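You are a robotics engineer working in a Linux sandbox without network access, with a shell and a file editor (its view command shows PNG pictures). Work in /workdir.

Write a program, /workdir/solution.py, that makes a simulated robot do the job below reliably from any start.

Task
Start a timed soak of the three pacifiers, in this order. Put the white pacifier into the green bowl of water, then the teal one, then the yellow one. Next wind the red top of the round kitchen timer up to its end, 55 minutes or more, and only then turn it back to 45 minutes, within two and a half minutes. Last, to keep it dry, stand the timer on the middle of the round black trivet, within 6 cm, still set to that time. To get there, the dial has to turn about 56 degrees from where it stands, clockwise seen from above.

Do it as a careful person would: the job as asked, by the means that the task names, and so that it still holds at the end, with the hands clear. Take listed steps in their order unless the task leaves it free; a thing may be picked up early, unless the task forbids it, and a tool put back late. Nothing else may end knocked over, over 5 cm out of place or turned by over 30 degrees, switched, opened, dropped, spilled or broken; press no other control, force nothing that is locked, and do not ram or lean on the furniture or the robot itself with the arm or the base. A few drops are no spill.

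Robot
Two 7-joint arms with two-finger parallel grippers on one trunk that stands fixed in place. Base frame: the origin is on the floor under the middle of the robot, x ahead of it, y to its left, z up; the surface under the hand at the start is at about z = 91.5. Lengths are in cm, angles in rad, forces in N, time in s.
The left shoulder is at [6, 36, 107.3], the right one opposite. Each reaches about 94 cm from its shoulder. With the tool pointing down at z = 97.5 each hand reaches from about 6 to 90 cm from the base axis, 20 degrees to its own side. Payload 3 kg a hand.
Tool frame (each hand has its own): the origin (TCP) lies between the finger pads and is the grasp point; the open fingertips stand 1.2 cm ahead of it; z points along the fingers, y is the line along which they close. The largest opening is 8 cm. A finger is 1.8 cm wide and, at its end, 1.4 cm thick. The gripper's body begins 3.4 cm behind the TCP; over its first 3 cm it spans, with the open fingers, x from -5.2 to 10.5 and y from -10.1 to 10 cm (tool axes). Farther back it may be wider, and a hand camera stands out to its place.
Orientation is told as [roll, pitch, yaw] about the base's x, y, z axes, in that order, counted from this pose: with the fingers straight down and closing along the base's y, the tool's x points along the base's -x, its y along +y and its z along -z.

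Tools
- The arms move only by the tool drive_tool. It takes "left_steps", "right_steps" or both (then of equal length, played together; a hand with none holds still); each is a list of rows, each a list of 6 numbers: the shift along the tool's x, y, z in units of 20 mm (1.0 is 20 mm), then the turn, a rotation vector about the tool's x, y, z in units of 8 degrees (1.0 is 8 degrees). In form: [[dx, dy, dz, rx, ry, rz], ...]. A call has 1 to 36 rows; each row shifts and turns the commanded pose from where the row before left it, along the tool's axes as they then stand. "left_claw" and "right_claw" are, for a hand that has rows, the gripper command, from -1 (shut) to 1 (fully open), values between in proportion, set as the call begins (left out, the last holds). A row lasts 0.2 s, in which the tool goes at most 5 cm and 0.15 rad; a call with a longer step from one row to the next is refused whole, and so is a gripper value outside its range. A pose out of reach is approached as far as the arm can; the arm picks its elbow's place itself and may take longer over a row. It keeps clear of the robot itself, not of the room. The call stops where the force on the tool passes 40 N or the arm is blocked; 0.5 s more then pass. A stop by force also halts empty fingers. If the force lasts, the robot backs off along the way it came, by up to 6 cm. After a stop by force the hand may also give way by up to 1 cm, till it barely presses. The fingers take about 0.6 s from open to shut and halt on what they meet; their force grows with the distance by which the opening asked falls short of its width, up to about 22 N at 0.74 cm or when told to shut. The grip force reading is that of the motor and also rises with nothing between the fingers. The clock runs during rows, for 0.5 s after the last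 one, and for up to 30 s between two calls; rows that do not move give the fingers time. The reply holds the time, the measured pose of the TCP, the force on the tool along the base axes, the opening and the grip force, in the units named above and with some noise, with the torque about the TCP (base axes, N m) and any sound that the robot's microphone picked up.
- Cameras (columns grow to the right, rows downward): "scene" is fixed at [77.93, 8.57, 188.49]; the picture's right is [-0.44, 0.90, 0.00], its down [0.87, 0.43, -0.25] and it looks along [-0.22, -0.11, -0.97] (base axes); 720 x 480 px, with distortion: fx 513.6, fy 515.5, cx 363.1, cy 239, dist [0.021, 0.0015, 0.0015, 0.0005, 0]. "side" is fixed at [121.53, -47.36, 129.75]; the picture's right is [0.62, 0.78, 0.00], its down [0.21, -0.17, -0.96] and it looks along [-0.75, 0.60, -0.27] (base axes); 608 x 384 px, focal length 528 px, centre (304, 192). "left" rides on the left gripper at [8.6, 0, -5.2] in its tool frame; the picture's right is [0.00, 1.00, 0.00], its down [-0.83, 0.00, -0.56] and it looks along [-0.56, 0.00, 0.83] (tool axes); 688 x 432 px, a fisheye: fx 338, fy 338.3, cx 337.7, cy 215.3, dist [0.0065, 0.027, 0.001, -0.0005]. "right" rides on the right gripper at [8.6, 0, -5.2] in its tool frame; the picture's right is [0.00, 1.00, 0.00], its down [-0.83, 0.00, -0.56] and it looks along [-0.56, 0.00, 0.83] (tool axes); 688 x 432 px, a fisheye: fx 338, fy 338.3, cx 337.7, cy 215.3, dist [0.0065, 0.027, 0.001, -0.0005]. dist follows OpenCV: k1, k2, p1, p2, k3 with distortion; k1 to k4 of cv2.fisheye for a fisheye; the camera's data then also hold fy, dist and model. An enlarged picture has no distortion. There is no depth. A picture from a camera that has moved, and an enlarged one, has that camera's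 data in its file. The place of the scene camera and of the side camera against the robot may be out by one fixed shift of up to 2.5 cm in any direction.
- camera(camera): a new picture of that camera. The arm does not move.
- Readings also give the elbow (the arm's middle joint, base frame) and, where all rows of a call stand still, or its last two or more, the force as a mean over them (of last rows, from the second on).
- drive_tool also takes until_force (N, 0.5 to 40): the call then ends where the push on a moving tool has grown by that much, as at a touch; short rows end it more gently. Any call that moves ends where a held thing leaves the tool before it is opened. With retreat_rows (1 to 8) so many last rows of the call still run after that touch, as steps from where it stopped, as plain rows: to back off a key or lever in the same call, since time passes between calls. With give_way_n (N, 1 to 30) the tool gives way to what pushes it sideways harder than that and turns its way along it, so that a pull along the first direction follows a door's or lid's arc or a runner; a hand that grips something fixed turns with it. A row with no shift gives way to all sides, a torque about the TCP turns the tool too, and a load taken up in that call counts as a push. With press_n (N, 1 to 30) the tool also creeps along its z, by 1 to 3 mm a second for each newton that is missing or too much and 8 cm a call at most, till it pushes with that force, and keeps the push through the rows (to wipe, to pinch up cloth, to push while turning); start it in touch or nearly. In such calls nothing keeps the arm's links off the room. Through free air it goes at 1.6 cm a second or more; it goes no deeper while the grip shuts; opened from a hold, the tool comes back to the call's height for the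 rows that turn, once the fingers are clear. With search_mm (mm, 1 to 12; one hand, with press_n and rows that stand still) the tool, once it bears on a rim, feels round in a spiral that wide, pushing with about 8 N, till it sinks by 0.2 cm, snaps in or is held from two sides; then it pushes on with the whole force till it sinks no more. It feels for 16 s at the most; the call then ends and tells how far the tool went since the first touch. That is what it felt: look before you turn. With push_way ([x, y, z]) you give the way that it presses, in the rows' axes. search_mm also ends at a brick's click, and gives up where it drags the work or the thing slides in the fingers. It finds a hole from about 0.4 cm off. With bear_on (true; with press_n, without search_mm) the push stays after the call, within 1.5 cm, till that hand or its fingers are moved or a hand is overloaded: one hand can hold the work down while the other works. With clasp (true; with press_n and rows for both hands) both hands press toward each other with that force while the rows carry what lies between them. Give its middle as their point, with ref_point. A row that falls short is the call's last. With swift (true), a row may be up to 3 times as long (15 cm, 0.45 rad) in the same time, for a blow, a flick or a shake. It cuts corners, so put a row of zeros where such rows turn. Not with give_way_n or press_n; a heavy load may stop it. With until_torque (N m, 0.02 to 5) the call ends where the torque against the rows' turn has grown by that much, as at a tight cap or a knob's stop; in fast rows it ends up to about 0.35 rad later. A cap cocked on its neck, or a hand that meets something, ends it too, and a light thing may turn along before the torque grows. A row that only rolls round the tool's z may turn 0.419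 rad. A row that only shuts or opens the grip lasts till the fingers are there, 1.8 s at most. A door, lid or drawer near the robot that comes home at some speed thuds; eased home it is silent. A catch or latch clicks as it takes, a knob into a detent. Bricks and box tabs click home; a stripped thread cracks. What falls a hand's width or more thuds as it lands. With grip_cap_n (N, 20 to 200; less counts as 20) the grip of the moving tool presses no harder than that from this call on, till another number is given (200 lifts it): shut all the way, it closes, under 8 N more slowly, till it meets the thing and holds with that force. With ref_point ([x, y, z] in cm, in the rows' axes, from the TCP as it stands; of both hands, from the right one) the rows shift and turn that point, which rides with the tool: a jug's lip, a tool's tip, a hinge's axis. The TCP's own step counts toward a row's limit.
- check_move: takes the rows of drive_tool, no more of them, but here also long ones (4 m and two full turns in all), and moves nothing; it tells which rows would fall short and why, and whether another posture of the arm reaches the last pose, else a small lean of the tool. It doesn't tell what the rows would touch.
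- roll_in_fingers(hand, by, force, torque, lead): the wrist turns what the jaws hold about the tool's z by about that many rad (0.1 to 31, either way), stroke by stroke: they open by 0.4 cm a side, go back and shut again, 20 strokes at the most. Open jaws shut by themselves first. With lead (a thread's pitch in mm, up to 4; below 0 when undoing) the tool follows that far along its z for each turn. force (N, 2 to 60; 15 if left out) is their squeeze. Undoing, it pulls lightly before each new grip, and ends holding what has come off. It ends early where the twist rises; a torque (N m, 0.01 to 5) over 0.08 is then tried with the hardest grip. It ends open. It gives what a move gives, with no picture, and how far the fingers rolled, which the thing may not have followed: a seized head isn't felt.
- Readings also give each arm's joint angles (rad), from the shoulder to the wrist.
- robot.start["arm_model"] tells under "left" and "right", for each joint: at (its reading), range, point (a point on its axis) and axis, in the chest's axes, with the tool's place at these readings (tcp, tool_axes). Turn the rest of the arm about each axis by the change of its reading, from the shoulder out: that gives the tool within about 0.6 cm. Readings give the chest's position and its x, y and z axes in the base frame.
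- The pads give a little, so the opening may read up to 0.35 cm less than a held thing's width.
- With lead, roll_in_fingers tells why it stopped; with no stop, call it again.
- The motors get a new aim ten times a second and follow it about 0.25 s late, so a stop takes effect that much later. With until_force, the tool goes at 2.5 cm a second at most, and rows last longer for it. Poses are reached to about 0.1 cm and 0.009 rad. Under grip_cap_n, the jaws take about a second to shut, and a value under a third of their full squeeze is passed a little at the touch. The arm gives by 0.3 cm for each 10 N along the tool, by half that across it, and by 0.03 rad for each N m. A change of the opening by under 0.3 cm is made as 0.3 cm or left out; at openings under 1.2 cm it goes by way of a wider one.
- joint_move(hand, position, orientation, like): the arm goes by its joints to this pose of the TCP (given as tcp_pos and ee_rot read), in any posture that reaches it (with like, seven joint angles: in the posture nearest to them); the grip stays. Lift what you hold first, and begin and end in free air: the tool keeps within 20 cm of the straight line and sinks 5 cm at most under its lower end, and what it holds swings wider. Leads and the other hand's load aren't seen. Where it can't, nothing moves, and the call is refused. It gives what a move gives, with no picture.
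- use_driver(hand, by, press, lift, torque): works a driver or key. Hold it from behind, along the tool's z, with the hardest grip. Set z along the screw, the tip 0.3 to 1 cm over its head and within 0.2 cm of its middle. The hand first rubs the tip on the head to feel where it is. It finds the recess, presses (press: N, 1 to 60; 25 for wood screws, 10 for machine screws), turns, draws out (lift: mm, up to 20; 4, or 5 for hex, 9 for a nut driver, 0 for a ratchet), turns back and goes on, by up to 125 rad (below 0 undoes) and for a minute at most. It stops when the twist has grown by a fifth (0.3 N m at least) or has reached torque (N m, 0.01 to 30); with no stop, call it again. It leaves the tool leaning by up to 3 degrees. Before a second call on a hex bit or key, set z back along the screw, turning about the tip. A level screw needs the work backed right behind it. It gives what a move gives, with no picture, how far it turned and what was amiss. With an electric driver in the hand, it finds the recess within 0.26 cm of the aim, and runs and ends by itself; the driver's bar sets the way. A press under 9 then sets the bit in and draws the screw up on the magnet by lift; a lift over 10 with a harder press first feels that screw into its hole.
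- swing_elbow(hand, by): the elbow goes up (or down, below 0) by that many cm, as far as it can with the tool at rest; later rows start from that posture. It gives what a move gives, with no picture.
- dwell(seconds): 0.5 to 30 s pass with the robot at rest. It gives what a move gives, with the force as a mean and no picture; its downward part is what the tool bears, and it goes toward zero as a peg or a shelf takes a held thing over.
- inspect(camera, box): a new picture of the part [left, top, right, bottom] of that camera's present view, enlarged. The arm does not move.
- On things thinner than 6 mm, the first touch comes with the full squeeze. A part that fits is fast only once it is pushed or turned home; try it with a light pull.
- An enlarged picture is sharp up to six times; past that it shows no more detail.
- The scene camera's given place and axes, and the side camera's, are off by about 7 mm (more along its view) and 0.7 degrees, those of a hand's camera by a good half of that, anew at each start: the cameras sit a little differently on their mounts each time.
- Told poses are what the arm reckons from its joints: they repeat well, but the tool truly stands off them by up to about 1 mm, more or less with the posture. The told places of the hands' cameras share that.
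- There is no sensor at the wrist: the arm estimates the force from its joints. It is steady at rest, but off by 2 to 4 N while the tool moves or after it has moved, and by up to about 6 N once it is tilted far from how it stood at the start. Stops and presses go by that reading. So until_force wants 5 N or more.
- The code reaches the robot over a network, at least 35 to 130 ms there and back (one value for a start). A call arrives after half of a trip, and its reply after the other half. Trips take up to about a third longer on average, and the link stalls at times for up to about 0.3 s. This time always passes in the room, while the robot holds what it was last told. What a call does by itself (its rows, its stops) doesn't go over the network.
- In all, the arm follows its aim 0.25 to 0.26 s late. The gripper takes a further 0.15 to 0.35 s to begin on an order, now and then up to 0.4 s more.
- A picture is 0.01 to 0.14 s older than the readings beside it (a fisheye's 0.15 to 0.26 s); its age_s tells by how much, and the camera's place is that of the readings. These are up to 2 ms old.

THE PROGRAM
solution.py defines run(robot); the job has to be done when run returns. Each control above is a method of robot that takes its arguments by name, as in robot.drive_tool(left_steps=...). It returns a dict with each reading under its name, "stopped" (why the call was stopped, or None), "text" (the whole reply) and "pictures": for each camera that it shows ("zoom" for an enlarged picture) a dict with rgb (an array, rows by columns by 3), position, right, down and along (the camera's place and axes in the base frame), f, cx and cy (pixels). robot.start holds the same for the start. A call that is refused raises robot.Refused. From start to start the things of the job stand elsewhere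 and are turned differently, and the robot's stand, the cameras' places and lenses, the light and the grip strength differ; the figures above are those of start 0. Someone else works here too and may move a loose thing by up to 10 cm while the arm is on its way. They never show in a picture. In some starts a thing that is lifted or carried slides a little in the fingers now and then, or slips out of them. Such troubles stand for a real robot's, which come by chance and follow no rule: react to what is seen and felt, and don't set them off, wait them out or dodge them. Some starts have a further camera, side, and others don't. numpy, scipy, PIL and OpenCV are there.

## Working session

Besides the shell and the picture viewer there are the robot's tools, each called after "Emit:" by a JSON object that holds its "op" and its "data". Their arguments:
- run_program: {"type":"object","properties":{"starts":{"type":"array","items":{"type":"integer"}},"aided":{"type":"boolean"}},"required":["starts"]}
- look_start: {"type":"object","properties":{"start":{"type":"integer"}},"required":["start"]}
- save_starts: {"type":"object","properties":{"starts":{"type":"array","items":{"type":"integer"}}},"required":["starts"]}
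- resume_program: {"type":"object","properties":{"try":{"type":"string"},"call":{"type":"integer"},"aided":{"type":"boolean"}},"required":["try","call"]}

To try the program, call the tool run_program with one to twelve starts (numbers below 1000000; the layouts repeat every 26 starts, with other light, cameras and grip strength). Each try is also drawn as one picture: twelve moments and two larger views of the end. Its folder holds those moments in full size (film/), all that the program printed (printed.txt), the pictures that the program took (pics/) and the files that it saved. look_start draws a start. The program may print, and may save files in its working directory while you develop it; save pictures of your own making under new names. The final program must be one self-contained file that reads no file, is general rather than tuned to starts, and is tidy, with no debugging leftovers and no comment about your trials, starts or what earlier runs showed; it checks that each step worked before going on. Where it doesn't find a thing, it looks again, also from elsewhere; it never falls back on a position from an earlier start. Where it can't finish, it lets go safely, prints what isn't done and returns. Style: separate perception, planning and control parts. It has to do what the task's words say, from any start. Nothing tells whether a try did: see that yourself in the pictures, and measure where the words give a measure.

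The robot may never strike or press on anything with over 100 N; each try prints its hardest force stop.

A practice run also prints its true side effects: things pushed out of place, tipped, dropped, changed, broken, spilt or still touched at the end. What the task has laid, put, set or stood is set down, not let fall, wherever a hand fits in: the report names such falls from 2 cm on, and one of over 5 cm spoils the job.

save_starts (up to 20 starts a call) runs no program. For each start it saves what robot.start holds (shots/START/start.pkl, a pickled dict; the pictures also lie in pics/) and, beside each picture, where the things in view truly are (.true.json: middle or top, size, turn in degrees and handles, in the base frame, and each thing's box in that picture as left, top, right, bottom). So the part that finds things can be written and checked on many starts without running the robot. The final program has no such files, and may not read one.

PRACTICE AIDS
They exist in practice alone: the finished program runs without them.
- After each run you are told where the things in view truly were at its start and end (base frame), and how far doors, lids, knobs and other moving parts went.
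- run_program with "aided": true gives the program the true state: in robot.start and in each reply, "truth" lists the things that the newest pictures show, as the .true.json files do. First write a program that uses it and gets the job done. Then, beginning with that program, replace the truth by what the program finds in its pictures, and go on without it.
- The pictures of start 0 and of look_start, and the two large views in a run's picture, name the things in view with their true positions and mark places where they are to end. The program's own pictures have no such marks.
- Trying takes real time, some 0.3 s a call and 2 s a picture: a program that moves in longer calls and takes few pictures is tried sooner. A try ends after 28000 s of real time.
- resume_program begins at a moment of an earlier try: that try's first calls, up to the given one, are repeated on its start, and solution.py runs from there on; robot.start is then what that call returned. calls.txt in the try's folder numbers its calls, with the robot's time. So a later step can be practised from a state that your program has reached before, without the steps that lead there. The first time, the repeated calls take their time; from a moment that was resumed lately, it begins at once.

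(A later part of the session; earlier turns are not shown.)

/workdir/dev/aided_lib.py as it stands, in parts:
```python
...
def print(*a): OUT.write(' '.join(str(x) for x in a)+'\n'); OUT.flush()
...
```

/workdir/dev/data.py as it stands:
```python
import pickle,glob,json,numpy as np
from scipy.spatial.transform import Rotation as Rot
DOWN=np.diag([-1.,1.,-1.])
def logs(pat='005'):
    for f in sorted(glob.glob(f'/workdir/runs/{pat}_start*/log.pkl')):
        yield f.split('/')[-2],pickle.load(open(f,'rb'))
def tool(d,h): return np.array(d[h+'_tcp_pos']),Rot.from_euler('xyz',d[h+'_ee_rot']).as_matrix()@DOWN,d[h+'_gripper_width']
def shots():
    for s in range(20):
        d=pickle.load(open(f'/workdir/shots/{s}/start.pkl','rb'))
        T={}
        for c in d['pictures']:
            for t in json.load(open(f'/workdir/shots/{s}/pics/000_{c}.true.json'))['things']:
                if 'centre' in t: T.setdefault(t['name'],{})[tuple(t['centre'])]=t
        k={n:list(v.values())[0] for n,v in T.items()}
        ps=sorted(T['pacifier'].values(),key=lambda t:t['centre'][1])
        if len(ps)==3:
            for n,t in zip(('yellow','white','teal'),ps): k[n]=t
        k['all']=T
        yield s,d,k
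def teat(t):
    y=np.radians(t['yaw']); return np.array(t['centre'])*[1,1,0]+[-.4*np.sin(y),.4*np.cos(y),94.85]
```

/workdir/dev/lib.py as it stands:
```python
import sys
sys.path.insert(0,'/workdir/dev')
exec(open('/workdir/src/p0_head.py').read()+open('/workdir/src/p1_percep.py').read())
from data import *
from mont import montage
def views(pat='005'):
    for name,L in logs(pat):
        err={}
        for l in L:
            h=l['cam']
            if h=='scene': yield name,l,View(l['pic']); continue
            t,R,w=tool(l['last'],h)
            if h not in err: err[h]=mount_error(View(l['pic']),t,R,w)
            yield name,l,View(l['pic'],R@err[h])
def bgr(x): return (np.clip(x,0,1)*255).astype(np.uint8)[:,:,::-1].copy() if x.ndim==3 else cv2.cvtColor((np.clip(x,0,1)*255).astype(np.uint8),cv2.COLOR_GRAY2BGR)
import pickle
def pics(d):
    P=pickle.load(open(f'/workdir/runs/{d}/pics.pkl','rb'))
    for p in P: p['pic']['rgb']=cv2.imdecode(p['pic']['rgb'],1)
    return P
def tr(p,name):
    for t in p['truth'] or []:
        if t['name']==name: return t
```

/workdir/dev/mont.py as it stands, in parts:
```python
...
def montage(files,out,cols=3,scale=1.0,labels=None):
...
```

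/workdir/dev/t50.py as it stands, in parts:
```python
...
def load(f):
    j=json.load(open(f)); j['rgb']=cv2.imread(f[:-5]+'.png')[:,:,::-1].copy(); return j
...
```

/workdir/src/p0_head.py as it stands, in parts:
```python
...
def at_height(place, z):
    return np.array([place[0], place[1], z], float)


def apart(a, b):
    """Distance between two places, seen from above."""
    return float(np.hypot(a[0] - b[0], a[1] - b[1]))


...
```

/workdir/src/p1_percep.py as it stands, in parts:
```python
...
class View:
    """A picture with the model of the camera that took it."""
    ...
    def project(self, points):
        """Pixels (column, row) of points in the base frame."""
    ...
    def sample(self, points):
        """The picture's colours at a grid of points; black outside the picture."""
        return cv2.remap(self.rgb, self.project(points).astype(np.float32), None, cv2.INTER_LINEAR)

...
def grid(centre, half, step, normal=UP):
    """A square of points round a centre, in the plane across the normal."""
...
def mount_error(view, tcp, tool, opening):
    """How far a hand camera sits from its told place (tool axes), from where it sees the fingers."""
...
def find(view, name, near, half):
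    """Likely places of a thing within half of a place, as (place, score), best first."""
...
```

Emit:
{"op": "save_starts", "data": {"starts": [1040,1041,1042,1043,1044,1045,1046,1047,1048,1049,1050,1051,1052,1053,1054,1055,1056,1057,1058,1059]}}

```text
shots/1040: start.pkl, pics/000_scene.true.json, pics/000_right.true.json, pics/000_left.true.json, pics/000_side.true.json
shots/1041: start.pkl, pics/000_scene.true.json, pics/000_right.true.json, pics/000_left.true.json, pics/000_side.true.json
shots/1042: start.pkl, pics/000_scene.true.json, pics/000_right.true.json, pics/000_left.true.json, pics/000_side.true.json
shots/1043: start.pkl, pics/000_scene.true.json, pics/000_right.true.json, pics/000_left.true.json, pics/000_side.true.json
shots/1044: start.pkl, pics/000_scene.true.json, pics/000_right.true.json, pics/000_left.true.json, pics/000_side.true.json
shots/1045: start.pkl, pics/000_scene.true.json, pics/000_right.true.json, pics/000_left.true.json, pics/000_side.true.json
shots/1046: start.pkl, pics/000_scene.true.json, pics/000_right.true.json, pics/000_left.true.json, pics/000_side.true.json
shots/1047: start.pkl, pics/000_scene.true.json, pics/000_right.true.json, pics/000_left.true.json, pics/000_side.true.json
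shots/1048: start.pkl, pics/000_scene.true.json, pics/000_right.true.json, pics/000_left.true.json, pics/000_side.true.json
shots/1049: start.pkl, pics/000_scene.true.json, pics/000_right.true.json, pics/000_left.true.json, pics/000_side.true.json
shots/1050: start.pkl, pics/000_scene.true.json, pics/000_right.true.json, pics/000_left.true.json, pics/000_side.true.json
shots/1051: start.pkl, pics/000_scene.true.json, pics/000_right.true.json, pics/000_left.true.json, pics/000_side.true.json
shots/1052: start.pkl, pics/000_scene.true.json, pics/000_right.true.json, pics/000_left.true.json, pics/000_side.true.json
shots/1053: start.pkl, pics/000_scene.true.json, pics/000_right.true.json, pics/000_left.true.json, pics/000_side.true.json
shots/1054: start.pkl, pics/000_scene.true.json, pics/000_right.true.json, pics/000_left.true.json, pics/000_side.true.json
shots/1055: start.pkl, pics/000_scene.true.json, pics/000_right.true.json, pics/000_left.true.json, pics/000_side.true.json
shots/1056: start.pkl, pics/000_scene.true.json, pics/000_right.true.json, pics/000_left.true.json, pics/000_side.true.json
shots/1057: start.pkl, pics/000_scene.true.json, pics/000_right.true.json, pics/000_left.true.json, pics/000_side.true.json
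shots/1058: start.pkl, pics/000_scene.true.json, pics/000_right.true.json, pics/000_left.true.json, pics/000_side.true.json
shots/1059: start.pkl, pics/000_scene.true.json, pics/000_right.true.json, pics/000_left.true.json, pics/000_side.true.json
```

Emit:
{"op": "save_starts", "data": {"starts": [1060,1061,1062,1063,1064,1065,1066,1067,1068,1069,1070,1071,1072,1073,1074,1075,1076,1077,1078,1079]}}

```text
shots/1060: start.pkl, pics/000_scene.true.json, pics/000_right.true.json, pics/000_left.true.json, pics/000_side.true.json
shots/1061: start.pkl, pics/000_scene.true.json, pics/000_right.true.json, pics/000_left.true.json, pics/000_side.true.json
shots/1062: start.pkl, pics/000_scene.true.json, pics/000_right.true.json, pics/000_left.true.json, pics/000_side.true.json
shots/1063: start.pkl, pics/000_scene.true.json, pics/000_right.true.json, pics/000_left.true.json, pics/000_side.true.json
shots/1064: start.pkl, pics/000_scene.true.json, pics/000_right.true.json, pics/000_left.true.json, pics/000_side.true.json
shots/1065: start.pkl, pics/000_scene.true.json, pics/000_right.true.json, pics/000_left.true.json, pics/000_side.true.json
shots/1066: start.pkl, pics/000_scene.true.json, pics/000_right.true.json, pics/000_left.true.json, pics/000_side.true.json
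shots/1067: start.pkl, pics/000_scene.true.json, pics/000_right.true.json, pics/000_left.true.json, pics/000_side.true.json
shots/1068: start.pkl, pics/000_scene.true.json, pics/000_right.true.json, pics/000_left.true.json, pics/000_side.true.json
shots/1069: start.pkl, pics/000_scene.true.json, pics/000_right.true.json, pics/000_left.true.json, pics/000_side.true.json
shots/1070: start.pkl, pics/000_scene.true.json, pics/000_right.true.json, pics/000_left.true.json, pics/000_side.true.json
shots/1071: start.pkl, pics/000_scene.true.json, pics/000_right.true.json, pics/000_left.true.json, pics/000_side.true.json
shots/1072: start.pkl, pics/000_scene.true.json, pics/000_right.true.json, pics/000_left.true.json, pics/000_side.true.json
shots/1073: start.pkl, pics/000_scene.true.json, pics/000_right.true.json, pics/000_left.true.json, pics/000_side.true.json
shots/1074: start.pkl, pics/000_scene.true.json, pics/000_right.true.json, pics/000_left.true.json, pics/000_side.true.json
shots/1075: start.pkl, pics/000_scene.true.json, pics/000_right.true.json, pics/000_left.true.json, pics/000_side.true.json
shots/1076: start.pkl, pics/000_scene.true.json, pics/000_right.true.json, pics/000_left.true.json, pics/000_side.true.json
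shots/1077: start.pkl, pics/000_scene.true.json, pics/000_right.true.json, pics/000_left.true.json, pics/000_side.true.json
shots/1078: start.pkl, pics/000_scene.true.json, pics/000_right.true.json, pics/000_left.true.json, pics/000_side.true.json
shots/1079: start.pkl, pics/000_scene.true.json, pics/000_right.true.json, pics/000_left.true.json, pics/000_side.true.json
```

Emit:
{"op": "save_starts", "data": {"starts": [1080,1081,1082,1083,1084,1085,1086,1087,1088,1089,1090,1091,1092,1093,1094,1095,1096,1097,22,107]}}

```text
shots/1080: start.pkl, pics/000_scene.true.json, pics/000_right.true.json, pics/000_left.true.json, pics/000_side.true.json
shots/1081: start.pkl, pics/000_scene.true.json, pics/000_right.true.json, pics/000_left.true.json, pics/000_side.true.json
shots/1082: start.pkl, pics/000_scene.true.json, pics/000_right.true.json, pics/000_left.true.json, pics/000_side.true.json
shots/1083: start.pkl, pics/000_scene.true.json, pics/000_right.true.json, pics/000_left.true.json, pics/000_side.true.json
shots/1084: start.pkl, pics/000_scene.true.json, pics/000_right.true.json, pics/000_left.true.json, pics/000_side.true.json
shots/1085: start.pkl, pics/000_scene.true.json, pics/000_right.true.json, pics/000_left.true.json, pics/000_side.true.json
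shots/1086: start.pkl, pics/000_scene.true.json, pics/000_right.true.json, pics/000_left.true.json, pics/000_side.true.json
shots/1087: start.pkl, pics/000_scene.true.json, pics/000_right.true.json, pics/000_left.true.json, pics/000_side.true.json
shots/1088: start.pkl, pics/000_scene.true.json, pics/000_right.true.json, pics/000_left.true.json, pics/000_side.true.json
shots/1089: start.pkl, pics/000_scene.true.json, pics/000_right.true.json, pics/000_left.true.json, pics/000_side.true.json
shots/1090: start.pkl, pics/000_scene.true.json, pics/000_right.true.json, pics/000_left.true.json, pics/000_side.true.json
shots/1091: start.pkl, pics/000_scene.true.json, pics/000_right.true.json, pics/000_left.true.json, pics/000_side.true.json
shots/1092: start.pkl, pics/000_scene.true.json, pics/000_right.true.json, pics/000_left.true.json, pics/000_side.true.json
shots/1093: start.pkl, pics/000_scene.true.json, pics/000_right.true.json, pics/000_left.true.json, pics/000_side.true.json
shots/1094: start.pkl, pics/000_scene.true.json, pics/000_right.true.json, pics/000_left.true.json, pics/000_side.true.json
shots/1095: start.pkl, pics/000_scene.true.json, pics/000_right.true.json, pics/000_left.true.json, pics/000_side.true.json
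shots/1096: start.pkl, pics/000_scene.true.json, pics/000_right.true.json, pics/000_left.true.json, pics/000_side.true.json
shots/1097: start.pkl, pics/000_scene.true.json, pics/000_right.true.json, pics/000_left.true.json, pics/000_side.true.json
shots/22: start.pkl, pics/000_scene.true.json, pics/000_right.true.json, pics/000_left.true.json, pics/000_side.true.json
shots/107: start.pkl, pics/000_scene.true.json, pics/000_right.true.json, pics/000_left.true.json, pics/000_side.true.json
```

```bash
cd /workdir/dev; cat > t51.py <<'EOF'
from lib import *
import os,json
def allshots():
    for s in sorted(int(x) for x in os.listdir('/workdir/shots')):
        d=pickle.load(open(f'/workdir/shots/{s}/start.pkl','rb'))
        T={}; vis={}
        for c in d['pictures']:
            for t in json.load(open(f'/workdir/shots/{s}/pics/000_{c}.true.json'))['things']:
                if 'centre' in t: T.setdefault(t['name'],{})[tuple(t['centre'])]=t; vis.setdefault(c,set()).add(tuple(t['centre']))
        k={n:list(v.values())[0] for n,v in T.items()}
        ps=sorted(T['pacifier'].values(),key=lambda t:t['centre'][1])
        if len(ps)==3:
            for n,t in zip(('yellow','white','teal'),ps): k[n]=t
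        yield s,d,k,vis
def fingers(v,t,R,w):
    pts=np.array([[t+R@[0.9,side*(w/2+o),z] for o,z in((1.1,0.3),(1.1,-0.3),(1.1,-0.9),(1.0,-1.3),(1.4,-1.5),(1.7,-2.0),(2.0,-2.3))] for side in(-1,1)])
    return pts
if __name__=='__main__':
    ims=[];lab=[]
    for s,d,k,vis in allshots():
        if s in(0,22,1003,1010,1050,1070):
            for h in('right',):
                t,R,w=tool(d,h); e=mount_error(View(d['pictures'][h]),t,R,w); v=View(d['pictures'][h],R@e)
                im=bgr(v.rgb)
                for p in v.project(fingers(v,t,R,w)).reshape(-1,2): cv2.circle(im,(int(p[0]),int(p[1])),2,(0,0,255),-1)
                ims.append(im[260:]); lab.append(str(s))
    montage(ims,'m1.png',2,0.85,lab)
EOF
python3 t51.py
```

```text
(no output)
```

View /workdir/dev/m1.png

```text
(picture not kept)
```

```bash
cd /workdir/dev; cat > t52.py <<'EOF'
from t51 import *
rows=[]
for s,d,k,vis in allshots():
    for cam in('left','right','scene'):
        if cam=='scene': v=View(d['pictures'][cam]); f=np.full(3,np.nan); e=np.zeros(3)
        else:
            t,R,w=tool(d,cam); e=mount_error(View(d['pictures'][cam]),t,R,w)
            if e is None: print('no mount',s,cam); continue
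            e=R@e; v=View(d['pictures'][cam],e); f=np.median(v.sample(fingers(v,t,R,w)).reshape(-1,3),0)
        g=grid(np.array([75,-5,COUNTER]),18,.5); rgb=v.sample(g).reshape(-1,3); rgb=rgb[rgb.max(1)>0.02]
        lc=np.log(rgb+.02); wood=np.median(lc-lc[:,1:2],0); woodv=np.median(rgb.max(1))
        sh=te=np.full(3,np.nan); sc=np.nan
        if 'white' in k and tuple(k['white']['centre']) in vis[cam]:
            c=teat(k['white']); 
            near=v.sample(grid(at_height(c,COUNTER+2.3),3.0,.1)).reshape(-1,3)
            mn=near.min(1); top=near[mn>np.percentile(mn,88)]; sh=np.median(top,0)
            r=[x for x in find(v,'white',c,3) if apart(x[0],c)<3]; sc=r[0][1] if r else 0
            if cam!='scene': te=np.median(v.sample(grid(c,.3,.1)).reshape(-1,3),0)
        rows.append(dict(s=s,cam=cam,f=f,wood=wood,woodv=woodv,sh=sh,te=te,sc=sc,e=e,level=v.level))
pickle.dump(rows,open('C.pkl','wb'))
EOF
python3 t52.py; cat > t53.py <<'EOF'
import pickle,numpy as np,matplotlib; matplotlib.use('Agg'); import matplotlib.pyplot as plt
R=pickle.load(open('C.pkl','rb'))
ch=lambda x: np.log(x[[0,2]]/x[1])
fig,ax=plt.subplots(2,4,figsize=(15,7.5))
for cam,col in(('left','b'),('right','r'),('scene','g')):
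    Q=[r for r in R if r['cam']==cam and np.isfinite(r['sh'][0])]
    sh=np.array([ch(r['sh']) for r in Q]); f=np.array([ch(r['f']) for r in Q]); w=np.array([r['wood'][[0,2]] for r in Q]); sc=np.array([r['sc'] for r in Q])
    for j in(0,1):
        ax[j,0].plot(f[:,j],sh[:,j],col+'.'); ax[j,0].set_title('finger vs shield '+'RB'[j])
        ax[j,1].plot(w[:,j],sh[:,j],col+'.'); ax[j,1].set_title('wood vs shield '+'RB'[j])
        ax[j,2].plot(w[:,j],f[:,j],col+'.'); ax[j,2].set_title('wood vs finger')
    ax[0,3].scatter(sh[:,0],sh[:,1],c=sc,vmin=0,vmax=1,s=12); ax[0,3].set_title('shield chroma, score')
    ax[1,3].plot([r['level'] for r in Q],[r['sh'].max() for r in Q],col+'.')
    print(cam,len(Q),'low',[(r['s'],round(r['sc'],2)) for r in Q if r['sc']<.5])
plt.tight_layout(); plt.savefig('m1.png',dpi=75)
EOF
python3 t53.py
```

```text
Traceback (most recent call last):
  File "/workdir/dev/t53.py", line 1, in <module>
    import pickle,numpy as np,matplotlib; matplotlib.use('Agg'); import matplotlib.pyplot as plt
    ^^^^^^^^^^^^^^^^^^^^^^^^^^^^^^^^^^^^
ModuleNotFoundError: No module named 'matplotlib'
```

View /workdir/dev/m1.png

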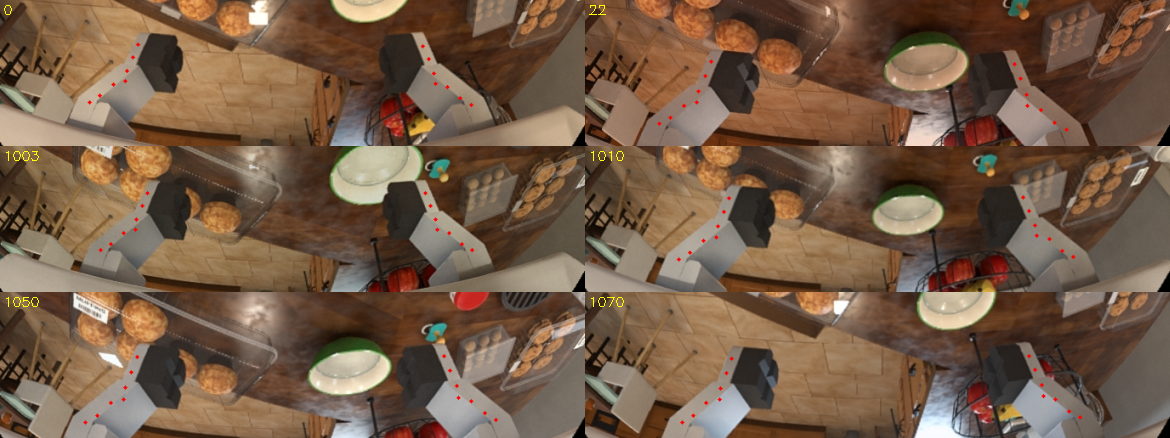

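```bash
cd /workdir/dev; cat > t53.py <<'EOF'
import pickle,numpy as np
np.set_printoptions(precision=3,suppress=True)
R=pickle.load(open('C.pkl','rb'))
ch=lambda x: np.log(x[[0,2]]/x[1])
for cam in('left','right','scene'):
    Q=[r for r in R if r['cam']==cam and np.isfinite(r['sh'][0]) and r['sh'].min()>.25]
    sh=np.array([ch(r['sh']) for r in Q]); f=np.array([ch(r['f']) for r in Q]); w=np.array([r['wood'][[0,2]] for r in Q]); te=np.array([ch(r['te']) for r in Q])
    rs=lambda x: 1.48*np.median(np.abs(x-np.median(x,0)),0)
    print(cam,len(Q))
    for n,x in(('shield',sh),('finger',f),('wood',w),('teat',te),('sh-f',sh-f),('sh-w',sh-w),('te-f',te-f),('te-w',te-w)):
        if np.isfinite(x).all(): print('  ',n,'med',np.median(x,0),'sd',rs(x),'min',x.min(0),'max',x.max(0))
    print('   low',[(r['s'],round(r['sc'],2)) for r in Q if r['sc']<.55])
    print('   warmest',[(Q[i]['s'],*np.round(sh[i],2).tolist()) for i in np.argsort(sh[:,1]-sh[:,0])[:6]])
    print('   coolest',[(Q[i]['s'],*np.round(sh[i],2).tolist()) for i in np.argsort(sh[:,0]-sh[:,1])[:4]])
    print('   level',np.percentile([r['level'] for r in Q],[0,10,50,90,100]))
for r in R:
    if r['s']==22: print(r['cam'],ch(r['f']),r['wood'][[0,2]],ch(r['sh']),ch(r['te']))
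EOF
python3 t53.py
```

```text
left 120
   shield med [ 0.065 -0.112] sd [0.031 0.034] min [-0.006 -0.208] max [ 0.144 -0.005]
   finger med [ 0.051 -0.066] sd [0.04  0.037] min [-0.061 -0.182] max [0.146 0.049]
   wood med [ 0.368 -0.323] sd [0.045 0.06 ] min [ 0.234 -0.457] max [ 0.469 -0.203]
   teat med [ 0.336 -0.709] sd [0.035 0.042] min [ 0.229 -0.831] max [ 0.422 -0.556]
   sh-f med [ 0.02  -0.054] sd [0.035 0.036] min [-0.126 -0.123] max [0.113 0.126]
   sh-w med [-0.299  0.205] sd [0.033 0.038] min [-0.43   0.116] max [-0.177  0.35 ]
   te-f med [ 0.293 -0.648] sd [0.035 0.046] min [ 0.13  -0.758] max [ 0.377 -0.499]
   te-w med [-0.031 -0.391] sd [0.037 0.048] min [-0.137 -0.585] max [ 0.114 -0.242]
   low [(0, 0.48), (1, 0.48), (3, 0.49), (4, 0.38), (5, 0.44), (10, 0.41), (12, 0.44), (13, 0.49), (17, 0.54), (107, 0.46), (1005, 0), (1006, 0.54), (1009, 0.42), (1011, 0.52), (1013, 0.48), (1018, 0.55), (1019, 0.48), (1021, 0.55), (1022, 0.48), (1026, 0.47), (1027, 0.53), (1032, 0.53), (1034, 0.45), (1036, 0.48), (1037, 0.45), (1040, 0.48), (1041, 0.42), (1043, 0.44), (1047, 0.51), (1048, 0.53), (1057, 0.47), (1059, 0.53), (1061, 0.52), (1062, 0.48), (1063, 0.47), (1066, 0.43), (1069, 0.48), (1071, 0.54), (1073, 0.54), (1075, 0.36), (1078, 0.54), (1081, 0.54), (1082, 0.35), (1084, 0.49), (1087, 0.54), (1091, 0.54), (1092, 0.52), (1093, 0.44), (1095, 0.54), (1097, 0.31)]
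   warmest [(1083, 0.12999999523162842, -0.20999999344348907), (1090, 0.14000000059604645, -0.17000000178813934), (1094, 0.14000000059604645, -0.17000000178813934), (1042, 0.14000000059604645, -0.14000000059604645), (1021, 0.10999999940395355, -0.17000000178813934), (1078, 0.10000000149011612, -0.1599999964237213)]
   coolest [(1079, 0.0, -0.0), (1009, -0.009999999776482582, -0.019999999552965164), (1065, 0.0, -0.029999999329447746), (1073, 0.0, -0.05000000074505806)]
   level [0.264 0.306 0.362 0.419 0.522]
right 120
   shield med [ 0.067 -0.12 ] sd [0.036 0.037] min [-0.037 -0.213] max [ 0.254 -0.015]
   finger med [ 0.044 -0.056] sd [0.045 0.038] min [-0.068 -0.168] max [0.204 0.038]
   wood med [ 0.429 -0.415] sd [0.038 0.044] min [ 0.32  -0.524] max [ 0.622 -0.274]
   teat med [ 0.318 -0.702] sd [0.038 0.047] min [ 0.113 -0.839] max [ 0.537 -0.477]
   sh-f med [ 0.023 -0.056] sd [0.037 0.044] min [-0.118 -0.165] max [0.131 0.078]
   sh-w med [-0.356  0.296] sd [0.025 0.034] min [-0.489  0.15 ] max [-0.263  0.415]
   te-f med [ 0.276 -0.65 ] sd [0.044 0.052] min [ 0.065 -0.757] max [ 0.383 -0.398]
   te-w med [-0.102 -0.29 ] sd [0.032 0.044] min [-0.323 -0.448] max [-0.019 -0.064]
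   low [(22, 0)]
   warmest [(22, 0.25, -0.20999999344348907), (1035, 0.18000000715255737, -0.1599999964237213), (0, 0.12999999523162842, -0.20000000298023224), (1008, 0.14000000059604645, -0.18000000715255737), (1007, 0.12999999523162842, -0.17000000178813934), (1083, 0.10000000149011612, -0.20000000298023224)]
   coolest [(1088, -0.03999999910593033, -0.029999999329447746), (1097, 0.0, -0.009999999776482582), (1073, 0.0, -0.019999999552965164), (1032, -0.0, -0.019999999552965164)]
   level [0.235 0.344 0.4   0.466 0.541]
scene 120
   shield med [ 0.065 -0.11 ] sd [0.039 0.035] min [-0.019 -0.198] max [ 0.156 -0.005]
   wood med [ 0.376 -0.322] sd [0.043 0.051] min [ 0.255 -0.481] max [ 0.518 -0.213]
   sh-w med [-0.313  0.209] sd [0.035 0.038] min [-0.438  0.109] max [-0.218  0.306]
   low [(1023, 0)]
   warmest [(15, 0.1599999964237213, -0.20000000298023224), (1072, 0.11999999731779099, -0.18000000715255737), (0, 0.09000000357627869, -0.1899999976158142), (1077, 0.12999999523162842, -0.15000000596046448), (3, 0.11999999731779099, -0.1599999964237213), (1033, 0.11999999731779099, -0.1599999964237213)]
   coolest [(9, -0.019999999552965164, -0.019999999552965164), (1, 0.0, -0.009999999776482582), (8, 0.0, -0.009999999776482582), (1016, 0.0, -0.009999999776482582)]
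   level [0.273 0.324 0.381 0.456 0.541]
left [ 0.088 -0.072] [ 0.435 -0.322] [ 0.124 -0.118] [ 0.392 -0.728]
right [ 0.204 -0.097] [ 0.622 -0.524] [ 0.254 -0.213] [ 0.537 -0.839]
scene [nan nan] [ 0.399 -0.282] [ 0.107 -0.104] [nan nan]
```

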